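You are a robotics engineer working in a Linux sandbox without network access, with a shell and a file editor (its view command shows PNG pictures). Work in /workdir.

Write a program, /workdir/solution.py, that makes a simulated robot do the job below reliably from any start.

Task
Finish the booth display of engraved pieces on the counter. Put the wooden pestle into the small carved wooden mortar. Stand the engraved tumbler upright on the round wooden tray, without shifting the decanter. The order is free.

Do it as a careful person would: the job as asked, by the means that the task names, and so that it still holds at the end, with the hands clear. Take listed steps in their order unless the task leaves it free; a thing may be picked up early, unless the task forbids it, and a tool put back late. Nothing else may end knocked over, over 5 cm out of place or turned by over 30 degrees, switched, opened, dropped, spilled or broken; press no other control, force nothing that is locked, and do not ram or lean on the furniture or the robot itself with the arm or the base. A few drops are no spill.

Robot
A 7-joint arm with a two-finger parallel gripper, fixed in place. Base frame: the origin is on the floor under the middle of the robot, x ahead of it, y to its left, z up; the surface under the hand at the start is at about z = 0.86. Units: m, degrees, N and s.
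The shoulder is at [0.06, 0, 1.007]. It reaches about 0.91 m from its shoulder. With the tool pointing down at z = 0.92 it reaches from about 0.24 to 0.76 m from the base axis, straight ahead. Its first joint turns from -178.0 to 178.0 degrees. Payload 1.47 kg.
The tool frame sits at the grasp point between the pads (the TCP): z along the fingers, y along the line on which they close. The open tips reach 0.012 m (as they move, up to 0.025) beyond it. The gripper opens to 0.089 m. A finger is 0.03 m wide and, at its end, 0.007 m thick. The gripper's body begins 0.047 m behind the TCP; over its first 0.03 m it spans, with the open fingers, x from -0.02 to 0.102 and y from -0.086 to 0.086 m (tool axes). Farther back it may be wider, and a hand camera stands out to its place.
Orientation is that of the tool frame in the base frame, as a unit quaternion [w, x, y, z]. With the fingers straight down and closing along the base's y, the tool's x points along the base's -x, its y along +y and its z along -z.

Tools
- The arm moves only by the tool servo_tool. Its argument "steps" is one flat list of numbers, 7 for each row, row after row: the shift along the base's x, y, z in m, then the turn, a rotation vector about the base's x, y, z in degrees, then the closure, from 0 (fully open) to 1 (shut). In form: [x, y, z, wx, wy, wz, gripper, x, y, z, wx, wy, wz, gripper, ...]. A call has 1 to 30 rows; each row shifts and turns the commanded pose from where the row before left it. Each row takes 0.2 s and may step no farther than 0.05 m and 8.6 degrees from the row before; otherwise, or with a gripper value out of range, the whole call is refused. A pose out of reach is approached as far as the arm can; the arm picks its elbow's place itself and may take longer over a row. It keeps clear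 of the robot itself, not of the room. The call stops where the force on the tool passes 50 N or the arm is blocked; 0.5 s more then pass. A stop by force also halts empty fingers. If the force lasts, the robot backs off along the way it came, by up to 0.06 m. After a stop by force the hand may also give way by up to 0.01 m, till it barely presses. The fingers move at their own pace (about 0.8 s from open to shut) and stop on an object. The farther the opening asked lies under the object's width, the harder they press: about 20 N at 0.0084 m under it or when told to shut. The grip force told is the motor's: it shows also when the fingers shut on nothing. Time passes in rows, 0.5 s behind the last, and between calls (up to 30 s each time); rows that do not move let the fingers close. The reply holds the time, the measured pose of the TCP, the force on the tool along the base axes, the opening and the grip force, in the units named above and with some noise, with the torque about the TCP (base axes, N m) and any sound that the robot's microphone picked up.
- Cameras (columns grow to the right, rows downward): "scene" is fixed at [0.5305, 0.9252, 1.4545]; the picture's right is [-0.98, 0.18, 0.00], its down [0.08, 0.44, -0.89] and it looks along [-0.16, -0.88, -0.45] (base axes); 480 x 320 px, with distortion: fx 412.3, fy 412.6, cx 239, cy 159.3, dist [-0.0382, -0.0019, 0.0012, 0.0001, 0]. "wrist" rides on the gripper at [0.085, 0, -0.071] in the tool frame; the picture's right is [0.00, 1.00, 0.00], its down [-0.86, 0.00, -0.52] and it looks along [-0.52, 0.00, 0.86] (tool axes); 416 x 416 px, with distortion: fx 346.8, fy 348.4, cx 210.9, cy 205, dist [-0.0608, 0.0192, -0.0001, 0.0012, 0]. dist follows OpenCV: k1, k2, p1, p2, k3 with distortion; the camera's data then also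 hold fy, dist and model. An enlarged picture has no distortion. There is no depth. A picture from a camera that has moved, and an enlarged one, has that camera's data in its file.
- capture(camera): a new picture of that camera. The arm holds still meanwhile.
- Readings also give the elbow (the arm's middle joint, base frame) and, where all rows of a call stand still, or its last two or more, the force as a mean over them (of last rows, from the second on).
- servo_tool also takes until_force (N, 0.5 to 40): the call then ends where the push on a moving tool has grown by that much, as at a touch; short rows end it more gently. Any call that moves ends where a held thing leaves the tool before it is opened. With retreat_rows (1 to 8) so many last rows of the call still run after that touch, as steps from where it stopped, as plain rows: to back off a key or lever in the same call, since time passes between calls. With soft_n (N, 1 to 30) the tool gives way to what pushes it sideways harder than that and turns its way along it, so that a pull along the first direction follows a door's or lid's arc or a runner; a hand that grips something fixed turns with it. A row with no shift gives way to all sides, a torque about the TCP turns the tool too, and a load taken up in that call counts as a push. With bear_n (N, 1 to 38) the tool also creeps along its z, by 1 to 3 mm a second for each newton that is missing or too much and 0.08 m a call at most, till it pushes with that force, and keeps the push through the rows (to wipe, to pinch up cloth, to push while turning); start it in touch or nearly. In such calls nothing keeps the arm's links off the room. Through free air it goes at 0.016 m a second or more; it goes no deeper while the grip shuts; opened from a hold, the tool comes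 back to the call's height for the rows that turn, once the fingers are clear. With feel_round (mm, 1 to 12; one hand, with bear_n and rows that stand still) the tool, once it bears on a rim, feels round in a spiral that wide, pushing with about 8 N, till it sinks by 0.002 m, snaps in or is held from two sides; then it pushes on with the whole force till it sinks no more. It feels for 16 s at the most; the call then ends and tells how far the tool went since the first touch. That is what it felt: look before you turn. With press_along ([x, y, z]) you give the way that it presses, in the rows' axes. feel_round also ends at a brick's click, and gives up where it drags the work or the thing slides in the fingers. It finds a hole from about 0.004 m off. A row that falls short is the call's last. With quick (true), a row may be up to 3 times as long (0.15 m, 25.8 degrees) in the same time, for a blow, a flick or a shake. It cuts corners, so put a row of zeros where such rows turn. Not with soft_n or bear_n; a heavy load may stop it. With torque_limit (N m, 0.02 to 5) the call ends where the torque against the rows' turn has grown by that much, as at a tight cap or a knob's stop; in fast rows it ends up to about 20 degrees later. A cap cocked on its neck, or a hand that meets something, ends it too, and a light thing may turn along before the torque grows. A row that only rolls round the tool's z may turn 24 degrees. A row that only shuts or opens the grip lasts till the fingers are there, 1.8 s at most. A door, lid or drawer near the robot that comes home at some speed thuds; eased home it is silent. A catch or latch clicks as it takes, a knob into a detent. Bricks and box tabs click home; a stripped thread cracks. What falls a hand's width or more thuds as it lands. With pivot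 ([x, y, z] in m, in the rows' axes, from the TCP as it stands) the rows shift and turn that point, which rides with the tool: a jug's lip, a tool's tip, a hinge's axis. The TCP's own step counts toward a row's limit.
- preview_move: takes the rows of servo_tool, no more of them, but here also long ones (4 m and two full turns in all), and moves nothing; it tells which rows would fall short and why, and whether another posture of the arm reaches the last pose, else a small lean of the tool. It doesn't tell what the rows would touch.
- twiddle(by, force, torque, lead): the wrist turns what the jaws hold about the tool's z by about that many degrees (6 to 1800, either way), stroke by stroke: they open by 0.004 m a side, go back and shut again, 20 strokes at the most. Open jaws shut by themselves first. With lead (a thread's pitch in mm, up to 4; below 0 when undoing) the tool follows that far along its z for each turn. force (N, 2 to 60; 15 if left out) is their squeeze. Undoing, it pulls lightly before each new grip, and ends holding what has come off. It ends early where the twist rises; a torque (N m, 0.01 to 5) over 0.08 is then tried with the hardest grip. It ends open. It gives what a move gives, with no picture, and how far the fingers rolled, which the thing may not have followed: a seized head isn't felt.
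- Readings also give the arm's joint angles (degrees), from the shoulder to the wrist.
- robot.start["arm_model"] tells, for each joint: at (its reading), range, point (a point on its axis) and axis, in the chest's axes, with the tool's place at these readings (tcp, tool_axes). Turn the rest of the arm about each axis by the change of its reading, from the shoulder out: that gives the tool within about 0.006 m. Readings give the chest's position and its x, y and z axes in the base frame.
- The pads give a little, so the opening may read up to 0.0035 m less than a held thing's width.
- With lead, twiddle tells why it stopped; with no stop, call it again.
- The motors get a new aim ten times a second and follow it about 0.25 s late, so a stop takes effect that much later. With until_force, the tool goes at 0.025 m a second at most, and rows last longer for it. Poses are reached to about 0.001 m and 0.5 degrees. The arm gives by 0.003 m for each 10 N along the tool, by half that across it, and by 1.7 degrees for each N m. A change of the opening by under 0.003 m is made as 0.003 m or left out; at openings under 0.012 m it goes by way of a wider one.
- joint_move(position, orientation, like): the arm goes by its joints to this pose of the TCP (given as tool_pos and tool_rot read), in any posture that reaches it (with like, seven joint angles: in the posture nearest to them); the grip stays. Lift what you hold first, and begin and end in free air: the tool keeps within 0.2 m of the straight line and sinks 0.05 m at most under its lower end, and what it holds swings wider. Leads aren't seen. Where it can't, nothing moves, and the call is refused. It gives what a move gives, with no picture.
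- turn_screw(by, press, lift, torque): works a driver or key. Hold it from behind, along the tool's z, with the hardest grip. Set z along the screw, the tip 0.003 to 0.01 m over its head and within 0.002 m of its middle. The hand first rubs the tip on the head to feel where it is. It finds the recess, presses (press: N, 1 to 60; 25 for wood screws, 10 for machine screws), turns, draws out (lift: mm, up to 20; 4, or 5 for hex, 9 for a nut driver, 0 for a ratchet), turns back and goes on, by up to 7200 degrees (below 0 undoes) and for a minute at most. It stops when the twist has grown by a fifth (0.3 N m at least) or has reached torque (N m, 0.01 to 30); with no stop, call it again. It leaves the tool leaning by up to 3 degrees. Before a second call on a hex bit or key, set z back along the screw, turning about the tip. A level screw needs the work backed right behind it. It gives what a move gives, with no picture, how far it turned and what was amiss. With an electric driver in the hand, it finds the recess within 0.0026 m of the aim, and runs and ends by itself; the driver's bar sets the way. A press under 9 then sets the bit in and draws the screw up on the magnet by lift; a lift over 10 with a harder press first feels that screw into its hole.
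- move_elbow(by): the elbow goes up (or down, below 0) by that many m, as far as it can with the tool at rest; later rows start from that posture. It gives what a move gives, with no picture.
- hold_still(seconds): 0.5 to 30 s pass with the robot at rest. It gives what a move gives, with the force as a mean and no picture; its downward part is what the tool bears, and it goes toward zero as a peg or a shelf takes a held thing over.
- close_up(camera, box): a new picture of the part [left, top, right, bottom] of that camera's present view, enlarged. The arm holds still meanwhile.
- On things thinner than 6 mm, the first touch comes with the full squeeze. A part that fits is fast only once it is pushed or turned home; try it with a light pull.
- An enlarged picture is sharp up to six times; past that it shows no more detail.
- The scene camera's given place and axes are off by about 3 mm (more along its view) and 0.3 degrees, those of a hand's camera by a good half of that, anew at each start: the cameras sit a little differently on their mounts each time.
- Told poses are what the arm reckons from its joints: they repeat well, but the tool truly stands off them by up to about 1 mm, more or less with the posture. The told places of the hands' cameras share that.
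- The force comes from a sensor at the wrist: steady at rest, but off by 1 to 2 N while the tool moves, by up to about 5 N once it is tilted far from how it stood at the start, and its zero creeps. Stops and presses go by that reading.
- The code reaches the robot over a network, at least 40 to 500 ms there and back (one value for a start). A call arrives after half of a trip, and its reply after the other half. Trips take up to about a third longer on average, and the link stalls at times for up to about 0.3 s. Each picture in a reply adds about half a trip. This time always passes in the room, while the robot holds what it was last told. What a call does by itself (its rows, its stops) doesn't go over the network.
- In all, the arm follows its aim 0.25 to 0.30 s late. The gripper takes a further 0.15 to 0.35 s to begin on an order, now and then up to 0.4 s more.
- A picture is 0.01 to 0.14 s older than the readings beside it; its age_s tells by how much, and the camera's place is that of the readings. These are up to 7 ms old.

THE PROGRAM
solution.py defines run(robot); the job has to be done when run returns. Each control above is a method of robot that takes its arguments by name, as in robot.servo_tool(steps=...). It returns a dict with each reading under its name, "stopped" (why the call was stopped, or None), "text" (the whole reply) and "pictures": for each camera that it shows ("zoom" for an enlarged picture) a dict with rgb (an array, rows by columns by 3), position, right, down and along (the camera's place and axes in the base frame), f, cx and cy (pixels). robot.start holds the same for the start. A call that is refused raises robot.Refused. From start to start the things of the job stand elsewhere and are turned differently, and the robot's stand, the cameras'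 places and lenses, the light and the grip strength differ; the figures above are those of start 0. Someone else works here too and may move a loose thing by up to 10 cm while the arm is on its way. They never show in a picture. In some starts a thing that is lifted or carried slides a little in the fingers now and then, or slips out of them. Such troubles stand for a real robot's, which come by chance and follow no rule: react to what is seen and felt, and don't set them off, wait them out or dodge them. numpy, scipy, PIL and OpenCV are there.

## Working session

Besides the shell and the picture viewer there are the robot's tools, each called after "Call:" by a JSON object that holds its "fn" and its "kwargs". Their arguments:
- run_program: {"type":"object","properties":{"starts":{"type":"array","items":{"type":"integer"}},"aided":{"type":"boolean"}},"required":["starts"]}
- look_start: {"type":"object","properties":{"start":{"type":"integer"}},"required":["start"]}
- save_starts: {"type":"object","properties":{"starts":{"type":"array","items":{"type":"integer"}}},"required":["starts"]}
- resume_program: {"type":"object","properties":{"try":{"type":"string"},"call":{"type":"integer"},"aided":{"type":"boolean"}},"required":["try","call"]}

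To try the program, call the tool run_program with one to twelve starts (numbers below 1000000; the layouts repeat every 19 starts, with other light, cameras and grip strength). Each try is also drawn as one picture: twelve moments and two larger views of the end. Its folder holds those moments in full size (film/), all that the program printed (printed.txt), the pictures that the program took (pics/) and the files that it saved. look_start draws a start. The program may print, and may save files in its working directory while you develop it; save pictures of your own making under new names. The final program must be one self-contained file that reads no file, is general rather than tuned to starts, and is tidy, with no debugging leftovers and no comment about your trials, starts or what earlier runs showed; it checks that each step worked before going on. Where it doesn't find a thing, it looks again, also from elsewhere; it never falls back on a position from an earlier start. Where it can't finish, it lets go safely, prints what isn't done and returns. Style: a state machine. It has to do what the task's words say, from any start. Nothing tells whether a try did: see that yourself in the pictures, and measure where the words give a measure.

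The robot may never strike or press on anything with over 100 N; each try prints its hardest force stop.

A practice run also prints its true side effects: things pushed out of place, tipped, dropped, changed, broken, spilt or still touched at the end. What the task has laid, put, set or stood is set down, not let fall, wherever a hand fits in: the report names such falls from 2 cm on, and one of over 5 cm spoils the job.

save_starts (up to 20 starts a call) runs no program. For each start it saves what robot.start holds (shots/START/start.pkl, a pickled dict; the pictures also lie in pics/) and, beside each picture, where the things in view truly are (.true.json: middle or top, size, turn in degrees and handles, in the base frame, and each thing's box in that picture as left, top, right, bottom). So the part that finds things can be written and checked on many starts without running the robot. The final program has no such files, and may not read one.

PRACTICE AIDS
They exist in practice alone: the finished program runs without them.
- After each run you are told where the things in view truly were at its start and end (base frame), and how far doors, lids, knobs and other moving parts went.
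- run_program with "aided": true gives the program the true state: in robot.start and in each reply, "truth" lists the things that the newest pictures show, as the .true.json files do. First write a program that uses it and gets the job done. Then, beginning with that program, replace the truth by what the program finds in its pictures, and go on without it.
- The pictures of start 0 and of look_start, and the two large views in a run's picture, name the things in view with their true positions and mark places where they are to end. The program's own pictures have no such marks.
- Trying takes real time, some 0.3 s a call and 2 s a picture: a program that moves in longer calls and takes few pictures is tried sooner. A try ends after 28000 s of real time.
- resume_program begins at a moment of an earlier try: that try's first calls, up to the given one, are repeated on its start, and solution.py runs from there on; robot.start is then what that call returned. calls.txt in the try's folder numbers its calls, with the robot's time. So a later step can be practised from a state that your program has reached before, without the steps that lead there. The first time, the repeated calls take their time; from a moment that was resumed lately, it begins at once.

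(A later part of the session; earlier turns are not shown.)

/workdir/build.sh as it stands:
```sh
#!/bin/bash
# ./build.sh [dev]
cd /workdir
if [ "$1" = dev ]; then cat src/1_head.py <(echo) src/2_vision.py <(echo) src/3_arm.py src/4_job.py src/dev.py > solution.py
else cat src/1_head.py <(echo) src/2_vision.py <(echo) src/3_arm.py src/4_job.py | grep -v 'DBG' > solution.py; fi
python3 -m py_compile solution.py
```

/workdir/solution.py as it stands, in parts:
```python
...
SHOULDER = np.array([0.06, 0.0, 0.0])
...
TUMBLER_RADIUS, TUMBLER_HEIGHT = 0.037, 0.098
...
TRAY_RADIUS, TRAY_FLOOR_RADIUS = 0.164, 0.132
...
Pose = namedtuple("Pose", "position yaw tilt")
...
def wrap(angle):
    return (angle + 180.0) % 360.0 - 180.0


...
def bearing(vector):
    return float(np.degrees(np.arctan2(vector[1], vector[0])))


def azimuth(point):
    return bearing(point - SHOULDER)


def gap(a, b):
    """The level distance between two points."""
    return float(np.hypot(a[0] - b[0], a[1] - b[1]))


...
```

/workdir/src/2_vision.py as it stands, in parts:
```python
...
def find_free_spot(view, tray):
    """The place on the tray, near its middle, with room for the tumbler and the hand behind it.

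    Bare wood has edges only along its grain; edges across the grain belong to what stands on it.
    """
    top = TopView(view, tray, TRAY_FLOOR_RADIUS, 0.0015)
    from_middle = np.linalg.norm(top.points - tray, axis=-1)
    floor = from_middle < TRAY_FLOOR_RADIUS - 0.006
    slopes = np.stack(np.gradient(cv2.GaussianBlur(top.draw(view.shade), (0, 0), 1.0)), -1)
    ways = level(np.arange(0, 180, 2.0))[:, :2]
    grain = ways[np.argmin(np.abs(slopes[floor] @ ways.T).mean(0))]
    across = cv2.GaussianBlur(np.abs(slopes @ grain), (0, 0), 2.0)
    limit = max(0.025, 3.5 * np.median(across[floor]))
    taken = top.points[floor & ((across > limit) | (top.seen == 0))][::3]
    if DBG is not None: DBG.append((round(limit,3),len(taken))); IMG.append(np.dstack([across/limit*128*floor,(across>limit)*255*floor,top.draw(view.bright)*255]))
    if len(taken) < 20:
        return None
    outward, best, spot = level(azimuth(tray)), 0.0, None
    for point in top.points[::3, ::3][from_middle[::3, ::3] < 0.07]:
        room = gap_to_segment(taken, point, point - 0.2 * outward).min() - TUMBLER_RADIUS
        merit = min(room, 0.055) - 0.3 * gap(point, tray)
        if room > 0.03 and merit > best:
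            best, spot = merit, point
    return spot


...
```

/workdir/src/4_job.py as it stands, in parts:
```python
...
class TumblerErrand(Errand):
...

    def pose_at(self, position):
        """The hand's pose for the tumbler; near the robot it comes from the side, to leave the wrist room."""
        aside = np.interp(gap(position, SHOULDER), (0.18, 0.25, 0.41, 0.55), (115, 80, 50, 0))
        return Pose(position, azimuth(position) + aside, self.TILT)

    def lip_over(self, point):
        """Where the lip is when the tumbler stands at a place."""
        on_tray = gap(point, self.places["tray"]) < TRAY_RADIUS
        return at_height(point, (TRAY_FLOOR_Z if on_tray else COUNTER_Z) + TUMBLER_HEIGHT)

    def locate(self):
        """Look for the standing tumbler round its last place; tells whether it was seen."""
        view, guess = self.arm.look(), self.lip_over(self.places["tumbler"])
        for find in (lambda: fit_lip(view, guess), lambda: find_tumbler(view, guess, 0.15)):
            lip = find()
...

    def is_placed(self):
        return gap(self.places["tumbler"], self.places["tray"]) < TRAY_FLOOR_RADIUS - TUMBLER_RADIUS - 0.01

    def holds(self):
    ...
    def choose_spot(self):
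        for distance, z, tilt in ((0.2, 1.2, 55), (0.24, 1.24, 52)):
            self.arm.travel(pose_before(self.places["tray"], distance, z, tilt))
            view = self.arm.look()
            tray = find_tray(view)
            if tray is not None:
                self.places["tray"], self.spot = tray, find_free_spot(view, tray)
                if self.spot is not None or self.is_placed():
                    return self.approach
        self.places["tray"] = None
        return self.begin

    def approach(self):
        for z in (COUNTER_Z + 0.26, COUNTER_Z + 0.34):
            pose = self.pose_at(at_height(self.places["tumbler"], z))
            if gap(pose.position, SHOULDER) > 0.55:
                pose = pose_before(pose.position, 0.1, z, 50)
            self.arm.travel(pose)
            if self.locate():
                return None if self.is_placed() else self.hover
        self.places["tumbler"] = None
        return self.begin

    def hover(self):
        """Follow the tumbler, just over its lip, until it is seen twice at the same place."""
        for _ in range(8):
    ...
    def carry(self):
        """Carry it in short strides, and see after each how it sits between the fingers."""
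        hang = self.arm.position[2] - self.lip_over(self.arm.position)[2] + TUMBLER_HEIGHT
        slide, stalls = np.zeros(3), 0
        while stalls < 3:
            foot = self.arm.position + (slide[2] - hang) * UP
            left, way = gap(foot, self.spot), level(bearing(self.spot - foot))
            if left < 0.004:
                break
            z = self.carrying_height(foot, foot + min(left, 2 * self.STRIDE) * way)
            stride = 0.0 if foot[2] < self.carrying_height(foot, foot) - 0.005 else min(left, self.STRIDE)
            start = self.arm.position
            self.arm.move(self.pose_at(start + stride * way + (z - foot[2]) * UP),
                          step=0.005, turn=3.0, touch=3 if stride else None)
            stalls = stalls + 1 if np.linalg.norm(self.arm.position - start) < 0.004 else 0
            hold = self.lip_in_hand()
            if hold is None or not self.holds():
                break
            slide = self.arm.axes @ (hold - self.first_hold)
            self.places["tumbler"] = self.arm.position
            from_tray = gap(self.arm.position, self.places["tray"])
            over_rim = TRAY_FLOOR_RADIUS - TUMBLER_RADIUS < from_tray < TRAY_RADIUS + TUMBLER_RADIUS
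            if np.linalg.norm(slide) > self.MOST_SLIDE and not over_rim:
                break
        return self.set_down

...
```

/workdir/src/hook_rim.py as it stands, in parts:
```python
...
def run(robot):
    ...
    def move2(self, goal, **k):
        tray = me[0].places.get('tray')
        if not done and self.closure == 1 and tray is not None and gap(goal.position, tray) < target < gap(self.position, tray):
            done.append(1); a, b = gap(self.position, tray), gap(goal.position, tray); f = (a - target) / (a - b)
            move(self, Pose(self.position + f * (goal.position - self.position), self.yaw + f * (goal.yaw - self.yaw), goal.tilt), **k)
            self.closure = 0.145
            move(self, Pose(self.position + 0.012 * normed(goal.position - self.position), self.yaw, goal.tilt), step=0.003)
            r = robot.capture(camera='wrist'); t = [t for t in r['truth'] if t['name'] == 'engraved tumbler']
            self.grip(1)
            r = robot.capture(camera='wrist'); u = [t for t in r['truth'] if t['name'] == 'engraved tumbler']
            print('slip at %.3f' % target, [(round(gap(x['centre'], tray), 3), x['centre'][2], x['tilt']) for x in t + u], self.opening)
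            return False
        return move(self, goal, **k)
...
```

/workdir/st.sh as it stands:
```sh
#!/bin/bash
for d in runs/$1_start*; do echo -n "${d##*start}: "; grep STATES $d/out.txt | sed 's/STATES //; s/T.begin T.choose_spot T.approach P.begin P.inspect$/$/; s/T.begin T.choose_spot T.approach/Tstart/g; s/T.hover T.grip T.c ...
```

View /workdir/start0/pics/000_scene.png

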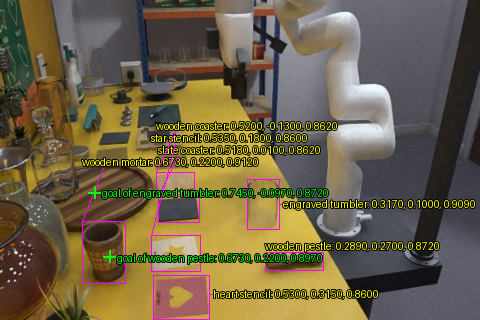

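```bash
cd /workdir && for d in runs/011_*; do echo $d; head -3 $d/printed.txt; done; ./st.sh 011; grep -n "T.carry" runs/011_start32/out.txt | head; awk '/T.carry/{f=1} f{print}' runs/011_start32/out.txt | grep -v '^   ->' | cut -c1-170 | sed -n 20,75p
```

```text
runs/011_start31
slip at 0.134 [(0.123, 0.927, 12), (0.123, 0.927, 12)] 0.0743
Done: standing the tumbler on the tray.
Done: putting the pestle into the mortar.
runs/011_start32
slip at 0.189 [(0.21, 0.92, 26), (0.212, 0.921, 28)] 0.0
Not done: standing the tumbler on the tray (the step 'hover' keeps failing).
Done: putting the pestle into the mortar.
runs/011_start33
slip at 0.125 [(0.114, 0.926, 10), (0.114, 0.926, 10)] 0.0727
Done: standing the tumbler on the tray.
Done: putting the pestle into the mortar.
runs/011_start34
slip at 0.153 [(0.148, 0.932, 4), (0.145, 0.931, 6)] 0.0733
Done: standing the tumbler on the tray.
Done: putting the pestle into the mortar.
runs/011_start35
slip at 0.154 [(0.155, 0.931, 0), (0.155, 0.931, 0)] 0.073
Done: standing the tumbler on the tray.
Done: putting the pestle into the mortar.
runs/011_start36
slip at 0.189 [(0.19, 0.929, 11), (0.189, 0.929, 12)] 0.0723
Done: standing the tumbler on the tray.
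Done: putting the pestle into the mortar.
runs/011_start37
slip at 0.188 [(0.184, 0.931, 4), (0.183, 0.931, 3)] 0.0715
Traceback (most recent call last):
runs/011_start38
slip at 0.133 [(0.121, 0.926, 11), (0.121, 0.926, 11)] 0.072
Done: standing the tumbler on the tray.
Done: putting the pestle into the mortar.
31: Tstart TRIP TRIP TRIP P.begin Tstart P.begin
32: Tstart T.hover T.approach TRIP T.approach T.hover T.approach T.hover T.approach T.hover T.approach T.hover T.approach T.hover T.approach T.hover T.approach T.hover T.approach T.hover T.let_go P.begin Tstart T.hover T.approach T.hover T.approach T.hover T.grip T.release T.inspect T.hover T.approach T.hover T.approach T.hover T.approach T.hover T.approach T.hover T.approach T.hover T.approach T.hover T.approach T.let_go P.begin
33: Tstart T.hover T.approach TRIP P.begin Tstart P.begin
34: Tstart T.hover T.approach TRIP TRIP P.begin Tstart P.begin
35: Tstart TRIP TRIP P.begin Tstart P.begin
36: Tstart T.hover T.approach TRIP T.approach TRIP TRIP TRIP P.begin Tstart P.begin
37: Tstart TRIP P.begin Tstart T.hover T.grip T.carry
38: Tstart TRIP TRIP TRIP P.begin Tstart P.begin
56:T.carry
380:STATES T.begin T.choose_spot T.approach T.hover T.approach T.hover T.grip T.carry T.set_down T.release T.inspect T.approach T.hover T.approach T.hover T.approach T.hover T.approach T.hover T.approach T.hover T.approach T.hover T.approach T.hover T.approach T.hover T.let_go P.begin T.begin T.choose_spot T.approach T.hover T.approach T.hover T.approach T.hover T.grip T.release T.inspect T.hover T.approach T.hover T.approach T.hover T.approach T.hover T.approach T.hover T.approach T.hover T.approach T.hover T.approach T.let_go P.begin
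    look 18 ('pestle', [0.084, 0.466, 0.872], -45.0, 90) ('mortar', [0.394, 0.713, 0.912], -153.0, 0) ('tumbler', [0.496, 0.411, 0.921], 13.0, 28)
      dbg [[0.0, 0.0, 0.0, 0.0, 0.0]]
T.set_down
T.release
    60.9 [0.5184, 0.4382, 1.0054] 43 35 F [1.5, -0.4, -0.5] w 0.0 22.8 [ 20  11  24 113 -10  22   8] 
    63.2 [0.5183, 0.4383, 1.006] 43 35 F [1.5, -0.3, -0.6] w 0.0888 0.0 [ 20  11  24 113 -10  22   8] 
T.inspect
    look 19 ('pestle', [0.084, 0.466, 0.872], -45.0, 90) ('mortar', [0.394, 0.713, 0.912], -153.0, 0) ('tumbler', [0.497, 0.412, 0.92], 13.0, 26)
      dbg [0.02]
T.approach
    64.7 [0.518, 0.4382, 1.0403] 43 35 F [1.8, -0.4, -0.6] w 0.0888 0.0 [ 19   8  25 110  -8  27   6] 
    66.3 [0.4458, 0.3685, 1.1196] 44 50 F [2.1, -1.0, -1.0] w 0.0888 0.1 [ 24 -20  19 134  20  15 -15] 
    look 20 ('pestle', [0.084, 0.466, 0.872], -45.0, 90) ('mortar', [0.394, 0.713, 0.912], -153.0, 0) ('tumbler', [0.497, 0.412, 0.92], 13.0, 26)
      dbg [0.33]
T.hover
    68.4 [0.4872, 0.398, 0.9938] 43 35 F [1.5, -0.4, -0.2] w 0.0888 0.2 [ 16   2  27 126  -3  17   2] 
    look 21 ('pestle', [0.084, 0.466, 0.872], -45.0, 90) ('mortar', [0.394, 0.713, 0.912], -153.0, 0) ('tumbler', [0.497, 0.412, 0.92], 13.0, 26)
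      dbg [0.49]
    69.5 [0.4823, 0.393, 0.9931] 43 35 F [1.7, -0.3, -0.7] w 0.0888 0.1 [ 16   0  27 127  -1  18   1] 
    look 22 ('pestle', [0.084, 0.466, 0.872], -45.0, 90) ('mortar', [0.394, 0.713, 0.912], -153.0, 0) ('tumbler', [0.497, 0.412, 0.92], 13.0, 26)
    70.6 [0.4904, 0.4013, 0.9953] 43 35 F [1.8, -0.4, -0.6] w 0.0888 0.2 [ 16   3  27 125  -3  18   2] 
    look 23 ('pestle', [0.084, 0.466, 0.872], -45.0, 90) ('mortar', [0.394, 0.713, 0.912], -153.0, 0) ('tumbler', [0.497, 0.412, 0.92], 13.0, 26)
      dbg [0.3]
T.approach
    72.2 [0.4902, 0.4017, 1.0394] 43 35 F [1.7, -0.3, -0.7] w 0.0888 0.1 [ 16  -1  27 121   1  25  -1] 
    73.8 [0.4156, 0.3327, 1.1205] 43 50 F [2.2, -1.1, -0.8] w 0.0888 0.0 [ 26 -30  17 142  25  18 -18] 
    look 24 ('pestle', [0.084, 0.466, 0.872], -45.0, 90) ('mortar', [0.394, 0.713, 0.912], -153.0, 0) ('tumbler', [0.497, 0.412, 0.92], 13.0, 26)
T.hover
    75.9 [0.4857, 0.3974, 0.994] 43 35 F [1.4, -0.2, -0.8] w 0.0888 0.1 [ 13   2  30 126  -3  18   2] 
    look 25 ('pestle', [0.084, 0.466, 0.872], -45.0, 90) ('mortar', [0.394, 0.713, 0.912], -153.0, 0) ('tumbler', [0.497, 0.412, 0.92], 13.0, 26)
    77.2 [0.4927, 0.4046, 0.9932] 43 35 F [1.7, -0.3, -0.6] w 0.0888 0.0 [ 13   4  30 124  -5  18   4] 
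    look 26 ('pestle', [0.084, 0.466, 0.872], -45.0, 90) ('mortar', [0.394, 0.713, 0.912], -153.0, 0) ('tumbler', [0.497, 0.412, 0.92], 13.0, 26)
      dbg [0.28]
    78.4 [0.4787, 0.393, 0.994] 43 35 F [1.7, -0.5, -0.6] w 0.0888 0.0 [ 13   0  30 128   0  17   0] 
    look 27 ('pestle', [0.084, 0.466, 0.872], -45.0, 90) ('mortar', [0.394, 0.713, 0.912], -153.0, 0) ('tumbler', [0.497, 0.412, 0.92], 13.0, 26)
    79.6 [0.4853, 0.3996, 0.9946] 43 35 F [1.6, -0.2, -0.5] w 0.0888 0.0 [ 13   2  30 126  -2  18   1] 
    look 28 ('pestle', [0.084, 0.466, 0.872], -45.0, 90) ('mortar', [0.394, 0.713, 0.912], -153.0, 0) ('tumbler', [0.497, 0.412, 0.92], 13.0, 26)
      dbg [0.38]
    80.7 [0.483, 0.3923, 0.993] 43 35 F [1.5, -0.2, -0.5] w 0.0888 0.0 [ 13   0  30 127  -1  17   1] 
    look 29 ('pestle', [0.084, 0.466, 0.872], -45.0, 90) ('mortar', [0.394, 0.713, 0.912], -153.0, 0) ('tumbler', [0.497, 0.412, 0.92], 13.0, 26)
    81.8 [0.4888, 0.4, 0.9951] 43 35 F [1.4, -0.4, -0.7] w 0.0888 0.1 [ 13   2  30 125  -3  18   2] 
    look 30 ('pestle', [0.084, 0.466, 0.872], -45.0, 90) ('mortar', [0.394, 0.713, 0.912], -153.0, 0) ('tumbler', [0.497, 0.412, 0.92], 13.0, 26)
    82.9 [0.482, 0.3928, 0.9935] 43 35 F [1.6, -0.3, -0.6] w 0.0888 0.1 [ 13   0  30 128   0  17   0] 
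    look 31 ('pestle', [0.084, 0.466, 0.872], -45.0, 90) ('mortar', [0.394, 0.713, 0.912], -153.0, 0) ('tumbler', [0.497, 0.412, 0.92], 13.0, 26)
    84.0 [0.4889, 0.3991, 0.9936] 43 35 F [1.5, -0.3, -0.5] w 0.0888 0.1 [ 13   2  30 125  -3  18   2] 
    look 32 ('pestle', [0.084, 0.466, 0.872], -45.0, 90) ('mortar', [0.394, 0.713, 0.912], -153.0, 0) ('tumbler', [0.497, 0.412, 0.92], 13.0, 26)
T.approach
    85.5 [0.4884, 0.3992, 1.0404] 43 35 F [1.6, -0.3, -0.6] w 0.0888 0.2 [ 13  -1  30 121   2  26  -1] 
    87.2 [0.4096, 0.3243, 1.1207] 43 50 F [2.3, -0.6, -1.0] w 0.0888 0.1 [ 23 -33  20 143  29  19 -21] 
    look 33 ('pestle', [0.084, 0.466, 0.872], -45.0, 90) ('mortar', [0.394, 0.713, 0.912], -153.0, 0) ('tumbler', [0.497, 0.412, 0.92], 13.0, 26)
T.hover
    89.3 [0.485, 0.397, 0.9934] 43 35 F [1.8, -0.5, -0.7] w 0.0888 0.0 [  7   2  36 126  -2  17   2] 
    look 34 ('pestle', [0.084, 0.466, 0.872], -45.0, 90) ('mortar', [0.394, 0.713, 0.912], -153.0, 0) ('tumbler', [0.497, 0.412, 0.92], 13.0, 26)
    90.4 [0.4921, 0.4047, 0.9943] 43 35 F [1.7, -0.3, -0.7] w 0.0888 0.1 [  8   4  36 124  -5  18   4] 
    look 35 ('pestle', [0.084, 0.466, 0.872], -45.0, 90) ('mortar', [0.394, 0.713, 0.912], -153.0, 0) ('tumbler', [0.497, 0.412, 0.92], 13.0, 26)
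    91.5 [0.4888, 0.4035, 0.9942] 43 35 F [1.7, -0.4, -0.4] w 0.0888 0.1 [  8   3  36 125  -6  18   4] 
```

```bash
cd /workdir && for d in runs/007_* runs/009_* runs/008_* runs/010_*; do awk -v d=$d '/^T.carry/{f=1} /^T.release/{f=0} f&&/ w 0/{ for(i=1;i<=NF;i++) if($i=="w"){ if($(i+2)<12 || /stopped/ && !sd) print d, $0} } /^T.set_down/{sd=1} /^T.carry/{sd=0}' $d/out.txt; done | sed -E 's/ \[[ 0-9-]+\] / /' | cut -c1-190 | head -40
```

```text
runs/009_start25     31.6 [0.3109, 0.2371, 0.9532] 105 35 F [1.2, 0.7, 0.9] w 0.0745 1.1 stopped in row 5: the force on the tool changed by as much as was asked; the commanded pos
runs/009_start29     53.8 [0.463, 0.0277, 0.9538] 53 35 F [-0.7, 0.6, 0.2] w 0.0733 0.3 stopped in row 10: the force on the tool changed by as much as was asked; the commanded po
runs/008_start0     38.6 [0.3172, 0.1001, 0.9345] 96 35 F [-0.5, -0.7, 0.4] w 0.072 20.0 stopped in row 2: the force on the tool changed by as much as was asked; the commanded pos
runs/008_start0     40.3 [0.3166, 0.0996, 0.9373] 96 35 F [0.2, -0.4, -2.7] w 0.072 19.7 stopped in row 3: the force on the tool changed by as much as was asked; the commanded pos
runs/008_start0     43.9 [0.3209, 0.0985, 0.9527] 95 35 F [0.0, -0.2, -2.5] w 0.0716 19.6 stopped in row 3: the force on the tool changed by as much as was asked; the commanded pos
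runs/008_start0     77.4 [0.5442, -0.016, 0.9336] 22 35 F [-0.9, -0.4, -0.1] w 0.0716 20.1 stopped in row 2: the force on the tool changed by as much as was asked; the commanded pos
runs/008_start0     79.2 [0.5441, -0.0154, 0.9374] 22 35 F [0.1, -0.1, -3.6] w 0.0716 19.4 stopped in row 3: the force on the tool changed by as much as was asked; the commanded pos
runs/008_start3     38.3 [0.4047, -0.1056, 0.9349] 42 35 F [-0.2, 0.0, 0.4] w 0.072 27.7 stopped in row 3: the force on the tool changed by as much as was asked; the commanded pos
runs/008_start3     39.8 [0.4061, -0.1056, 0.9388] 42 35 F [0.0, -0.1, -2.7] w 0.072 27.4 stopped in row 3: the force on the tool changed by as much as was asked; the commanded pos
runs/008_start8     32.3 [0.2854, 0.2934, 0.9354] 110 35 F [-0.3, -0.6, -2.7] w 0.073 27.4 stopped in row 3: the force on the tool changed by as much as was asked; the commanded pos
runs/008_start8     41.8 [0.3824, 0.3513, 0.9562] 74 35 F [-0.1, -0.3, 0.0] w 0.0736 0.1 stopped in row 5: the force on the tool changed by as much as was asked; the commanded pos
runs/008_start8     54.2 [0.3812, 0.3511, 0.9345] 74 35 F [0.1, -0.4, 0.2] w 0.072 27.8 stopped in row 3: the force on the tool changed by as much as was asked; the commanded pos
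runs/008_start8     55.7 [0.3813, 0.3521, 0.9405] 74 35 F [0.1, -0.3, 0.5] w 0.0723 0.2 stopped in row 3: the force on the tool changed by as much as was asked; the commanded pos
runs/008_start8     57.0 [0.3812, 0.352, 0.9386] 74 35 F [-0.9, -0.8, 0.2] w 0.0717 28.0 stopped in row 2: the force on the tool changed by as much as was asked; the commanded pos
runs/008_start8     58.5 [0.3815, 0.3521, 0.9462] 74 35 F [-0.1, -0.5, -3.1] w 0.0717 27.8 stopped in row 4: the force on the tool changed by as much as was asked; the commanded pos
runs/010_start19     116.9 [0.4276, 0.0449, 0.9531] 64 35 F [0.8, 0.3, 0.2] w 0.0717 27.9 stopped in row 7: the force on the tool changed by as much as was asked; the commanded pos
runs/010_start19     134.3 [0.449, 0.0349, 0.9528] 58 35 F [-0.4, -0.2, 0.0] w 0.0733 0.7 stopped in row 7: the force on the tool changed by as much as was asked; the commanded pos
```

```bash
cd /workdir && ls shots | head -30 | tr '\n' ' '; ls shots/0 shots/0/pics; python3 - <<'E'
import json,glob,numpy as np
S=np.array([.06,0])
for s in range(19):
    T={}
    for f in glob.glob(f'shots/{s}/pics/*.true.json'):
        d=json.load(open(f)); d=d if isinstance(d,list) else d.get('things',d)
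        for t in d: T[t['name']]=t
    g=lambda k:[np.array(t.get('centre',t.get('middle'))[:2]) for n,t in T.items() if k in n]
    try:
        tu,tr,mo,pe=g('tumbler')[0],g('tray')[0],g('mortar')[0],g('pestle')[0]
    except Exception as e: print(s,list(T)); continue
    az=lambda p:np.degrees(np.arctan2(*(p-S)[::-1])); r=lambda p:np.linalg.norm(p-S)
    w=(tr-tu)/np.linalg.norm(tr-tu); x=tr-0.18*w
    print(s,'tumb r %.2f az %.0f tray r %.2f az %.0f mortar r %.2f az %.0f pestle r %.2f az %.0f'%(r(tu),az(tu),r(tr),az(tr),r(mo),az(mo),r(pe),az(pe)),'dev %.0f r %.2f'%(np.degrees(np.arctan2(w[1],w[0]))-az(x),r(x)))
E
```

```text
0 1 10 11 12 13 14 15 16 17 18 2 3 4 5 6 7 8 9 shots/0:
pics
start.pkl

shots/0/pics:
000_scene.json
000_scene.png
000_scene.true.json
000_wrist.json
000_wrist.png
000_wrist.true.json
0 ['wooden pestle', 'wooden mortar', 'engraved tumbler', 'wooden tray', 'slate coaster', 'star stencil', 'wooden coaster', 'heart stencil']
1 ['wooden pestle', 'wooden mortar', 'engraved tumbler', 'wooden tray', 'wooden coaster', 'glass tile']
2 ['wooden pestle', 'wooden mortar', 'engraved tumbler', 'wooden tray', 'star stencil', 'heart stencil', 'slate coaster']
3 ['wooden pestle', 'wooden mortar', 'engraved tumbler', 'wooden tray', 'slate coaster']
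4 ['wooden pestle', 'wooden mortar', 'engraved tumbler', 'wooden tray', 'slate coaster', 'star stencil']
5 ['wooden pestle', 'wooden mortar', 'engraved tumbler', 'wooden tray']
6 ['wooden pestle', 'wooden mortar', 'engraved tumbler', 'wooden tray', 'wooden coaster', 'slate coaster', 'glass tile']
7 ['wooden pestle', 'wooden mortar', 'engraved tumbler', 'wooden tray']
8 ['wooden pestle', 'wooden mortar', 'engraved tumbler', 'wooden tray', 'slate coaster', 'wooden coaster']
9 ['wooden pestle', 'wooden mortar', 'engraved tumbler', 'wooden tray']
10 ['wooden pestle', 'wooden mortar', 'engraved tumbler', 'wooden tray', 'slate coaster', 'star stencil', 'wooden coaster']
11 ['wooden pestle', 'wooden mortar', 'engraved tumbler', 'wooden tray', 'slate coaster', 'wooden coaster', 'star stencil', 'glass stopper']
12 ['wooden pestle', 'wooden mortar', 'engraved tumbler', 'wooden tray']
13 ['wooden pestle', 'wooden mortar', 'engraved tumbler', 'wooden tray']
14 ['wooden pestle', 'wooden mortar', 'engraved tumbler', 'wooden tray']
15 ['wooden pestle', 'wooden mortar', 'engraved tumbler', 'wooden tray', 'star stencil', 'slate coaster', 'heart stencil']
16 ['wooden pestle', 'wooden mortar', 'engraved tumbler', 'wooden tray', 'wooden coaster', 'glass tile', 'red turn button']
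17 ['wooden pestle', 'wooden mortar', 'engraved tumbler', 'wooden tray', 'heart stencil', 'star stencil', 'diamond stencil', 'slate coaster']
18 ['wooden pestle', 'wooden mortar', 'engraved tumbler', 'wooden tray', 'wooden coaster', 'slate coaster']
```

```bash
cd /workdir && python3 - <<'E'
import json,glob,numpy as np
S=np.array([.06,0])
print(json.load(open('shots/0/pics/000_scene.true.json')).__repr__()[:700])
for s in range(19):
    T={}
    for f in glob.glob(f'shots/{s}/pics/*.true.json'):
        d=json.load(open(f)); d=d if isinstance(d,list) else d.get('things',d)
        for t in d: T[t['name']]=t
    g=lambda k:np.array([T[k][q] for q in ('centre','middle','top') if q in T[k]][0][:2])
    tu,tr,mo,pe=g('engraved tumbler'),g('wooden tray'),g('wooden mortar'),g('wooden pestle')
    az=lambda p:np.degrees(np.arctan2(*(p-S)[::-1])); r=lambda p:np.linalg.norm(p-S)
    w=(tr-tu)/np.linalg.norm(tr-tu); x=tr-0.18*w
    print(s,'tumb r %.2f az %.0f tray r %.2f az %.0f mortar r %.2f az %.0f pestle r %.2f az %.0f'%(r(tu),az(tu),r(tr),az(tr),r(mo),az(mo),r(pe),az(pe)),'dev %.0f r %.2f'%(np.degrees(np.arctan2(w[1],w[0]))-az(x),r(x)))
E
```

```text
{'time_s': 0.0, 'things': [{'name': 'wooden pestle', 'centre': [0.289, 0.27, 0.872], 'size': [0.024, 0.024, 0.122], 'yaw': -90.0, 'tilt': 90, 'foot_top_z': [0.86, 0.884], 'box': [265, 252, 323, 270]}, {'name': 'wooden mortar', 'centre': [0.673, 0.22, 0.912], 'size': [0.078, 0.076, 0.104], 'yaw': -41.0, 'tilt': 0, 'foot_top_z': [0.86, 0.964], 'box': [82, 221, 125, 283]}, {'name': 'engraved tumbler', 'centre': [0.317, 0.1, 0.909], 'size': [0.074, 0.074, 0.098], 'yaw': 73.0, 'tilt': 0, 'foot_top_z': [0.86, 0.958], 'box': [247, 179, 279, 229]}, {'name': 'wooden tray', 'top': [0.745, -0.097, 0.872], 'size': [0.2, 0.2], 'yaw': -90.0},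 {'name': 'slate coaster', 'centre': [0.518, 0.01, 0.862], 'size
0 tumb r 0.28 az 21 tray r 0.69 az -8 mortar r 0.65 az 20 pestle r 0.35 az 50 dev -22 r 0.52
1 tumb r 0.41 az 41 tray r 0.76 az 41 mortar r 0.72 az 66 pestle r 0.43 az 91 dev -0 r 0.58
2 tumb r 0.34 az -36 tray r 0.70 az -12 mortar r 0.64 az 13 pestle r 0.32 az 44 dev 26 r 0.53
3 tumb r 0.36 az -17 tray r 0.80 az -11 mortar r 0.80 az 20 pestle r 0.40 az 34 dev 7 r 0.62
4 tumb r 0.42 az 33 tray r 0.76 az 37 mortar r 0.68 az 63 pestle r 0.40 az 87 dev 7 r 0.58
5 tumb r 0.32 az 9 tray r 0.69 az -8 mortar r 0.62 az 19 pestle r 0.35 az 50 dev -18 r 0.52
6 tumb r 0.33 az 44 tray r 0.76 az 41 mortar r 0.75 az 67 pestle r 0.43 az 91 dev -3 r 0.58
7 tumb r 0.38 az -16 tray r 0.79 az -7 mortar r 0.82 az 24 pestle r 0.43 az 39 dev 11 r 0.61
8 tumb r 0.37 az 52 tray r 0.76 az 41 mortar r 0.75 az 74 pestle r 0.43 az 91 dev -14 r 0.58
9 tumb r 0.33 az 54 tray r 0.76 az 41 mortar r 0.70 az 66 pestle r 0.43 az 91 dev -13 r 0.58
10 tumb r 0.32 az 24 tray r 0.69 az -8 mortar r 0.73 az 27 pestle r 0.35 az 50 dev -30 r 0.53
11 tumb r 0.41 az 72 tray r 0.75 az 45 mortar r 0.74 az 74 pestle r 0.47 az 96 dev -34 r 0.60
12 tumb r 0.30 az 29 tray r 0.69 az -4 mortar r 0.75 az 30 pestle r 0.39 az 54 dev -28 r 0.52
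13 tumb r 0.33 az 54 tray r 0.80 az 41 mortar r 0.79 az 65 pestle r 0.47 az 87 dev -11 r 0.63
14 tumb r 0.39 az 73 tray r 0.76 az 41 mortar r 0.71 az 69 pestle r 0.43 az 91 dev -34 r 0.60
15 tumb r 0.40 az 23 tray r 0.76 az 41 mortar r 0.74 az 70 pestle r 0.43 az 91 dev 24 r 0.59
16 tumb r 0.25 az 40 tray r 0.75 az 45 mortar r 0.76 az 77 pestle r 0.47 az 96 dev 3 r 0.57
17 tumb r 0.37 az 80 tray r 0.76 az 41 mortar r 0.73 az 71 pestle r 0.43 az 91 dev -34 r 0.60
18 tumb r 0.33 az 31 tray r 0.69 az -8 mortar r 0.65 az 26 pestle r 0.35 az 50 dev -34 r 0.54
```

```bash
cd /workdir && python3 - <<'E'
p='src/4_job.py'; s=open(p).read()
old=s[s.index('    def pose_at(self, position):'):s.index('    def lip_over')]
new='''    def pose_at(self, position):
        """The hand's pose for the tumbler, turned aside from the way outward.

        Near the robot that leaves the wrist room. At the tray's rim it puts the fingers before and behind
        the tumbler, which then can't topple off the rim. Over the tray the hand faces outward, for its reach.
        """
        tray, reach, outward = self.places["tray"], gap(position, SHOULDER), azimuth(position)
        least = np.interp(reach, (0.18, 0.25, 0.41, 0.55), (115, 80, 50, 0))
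        most = min(np.interp(reach, (0.63, 0.70, 0.76), (85, 55, 15)),
                   np.interp(gap(position, tray), (0.085, 0.155), (0, 85)))
        across_rim = wrap(bearing(tray - position) - outward) + 90
        return Pose(position, outward + max(least, min(across_rim, most)), self.TILT)

'''
s=s.replace(old,new)
s=s.replace('''    def is_placed(self):
        return gap(self.places["tumbler"], self.places["tray"]) < TRAY_FLOOR_RADIUS - TUMBLER_RADIUS - 0.01
''','''    def is_placed(self, margin):
        """Whether the tumbler's foot is on the tray's flat floor, with this much to spare."""
        return gap(self.places["tumbler"], self.places["tray"]) < TRAY_FLOOR_RADIUS - TUMBLER_RADIUS - margin
''')
s=s.replace('''                self.places["tray"], self.spot = tray, find_free_spot(view, tray)
                if self.spot is not None or self.is_placed():
                    return self.approach
''','''                if self.spot is None or gap(tray, self.places["tray"]) > 0.01:
                    self.spot = find_free_spot(view, tray)
                self.places["tray"] = tray
                if self.spot is not None:
                    return self.approach
''')
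s=s.replace('''                return None if self.is_placed() else self.hover
        self.places["tumbler"] = None''','''                return None if self.is_placed(0.005) else self.hover
        self.places["tumbler"] = None''')
s=s.replace('''        return None if self.is_placed() else self.hover

    def review(self):
        """Look once more, from afar, whether the tumbler stands on the tray."""
        return self.begin
''','''        return None if self.is_placed(0.018) else self.hover
''')
s=s.replace("touch=3 if stride else None","touch=2.3 if stride else None")
open(p,'w').write(s)
p='src/2_vision.py'; s=open(p).read()
s=s.replace("from_middle[::3, ::3] < 0.07","from_middle[::3, ::3] < 0.065")
open(p,'w').write(s)
p='src/hook_rim.py'; s=open(p).read()
s=s.replace("self.closure = 0.145","self.closure = 0.155")
open(p,'w').write(s)
E
./build.sh dev; (echo "LO,HI=0.165,0.205"; cat src/hook_rim.py) >> solution.py
```

```text
(no output)
```

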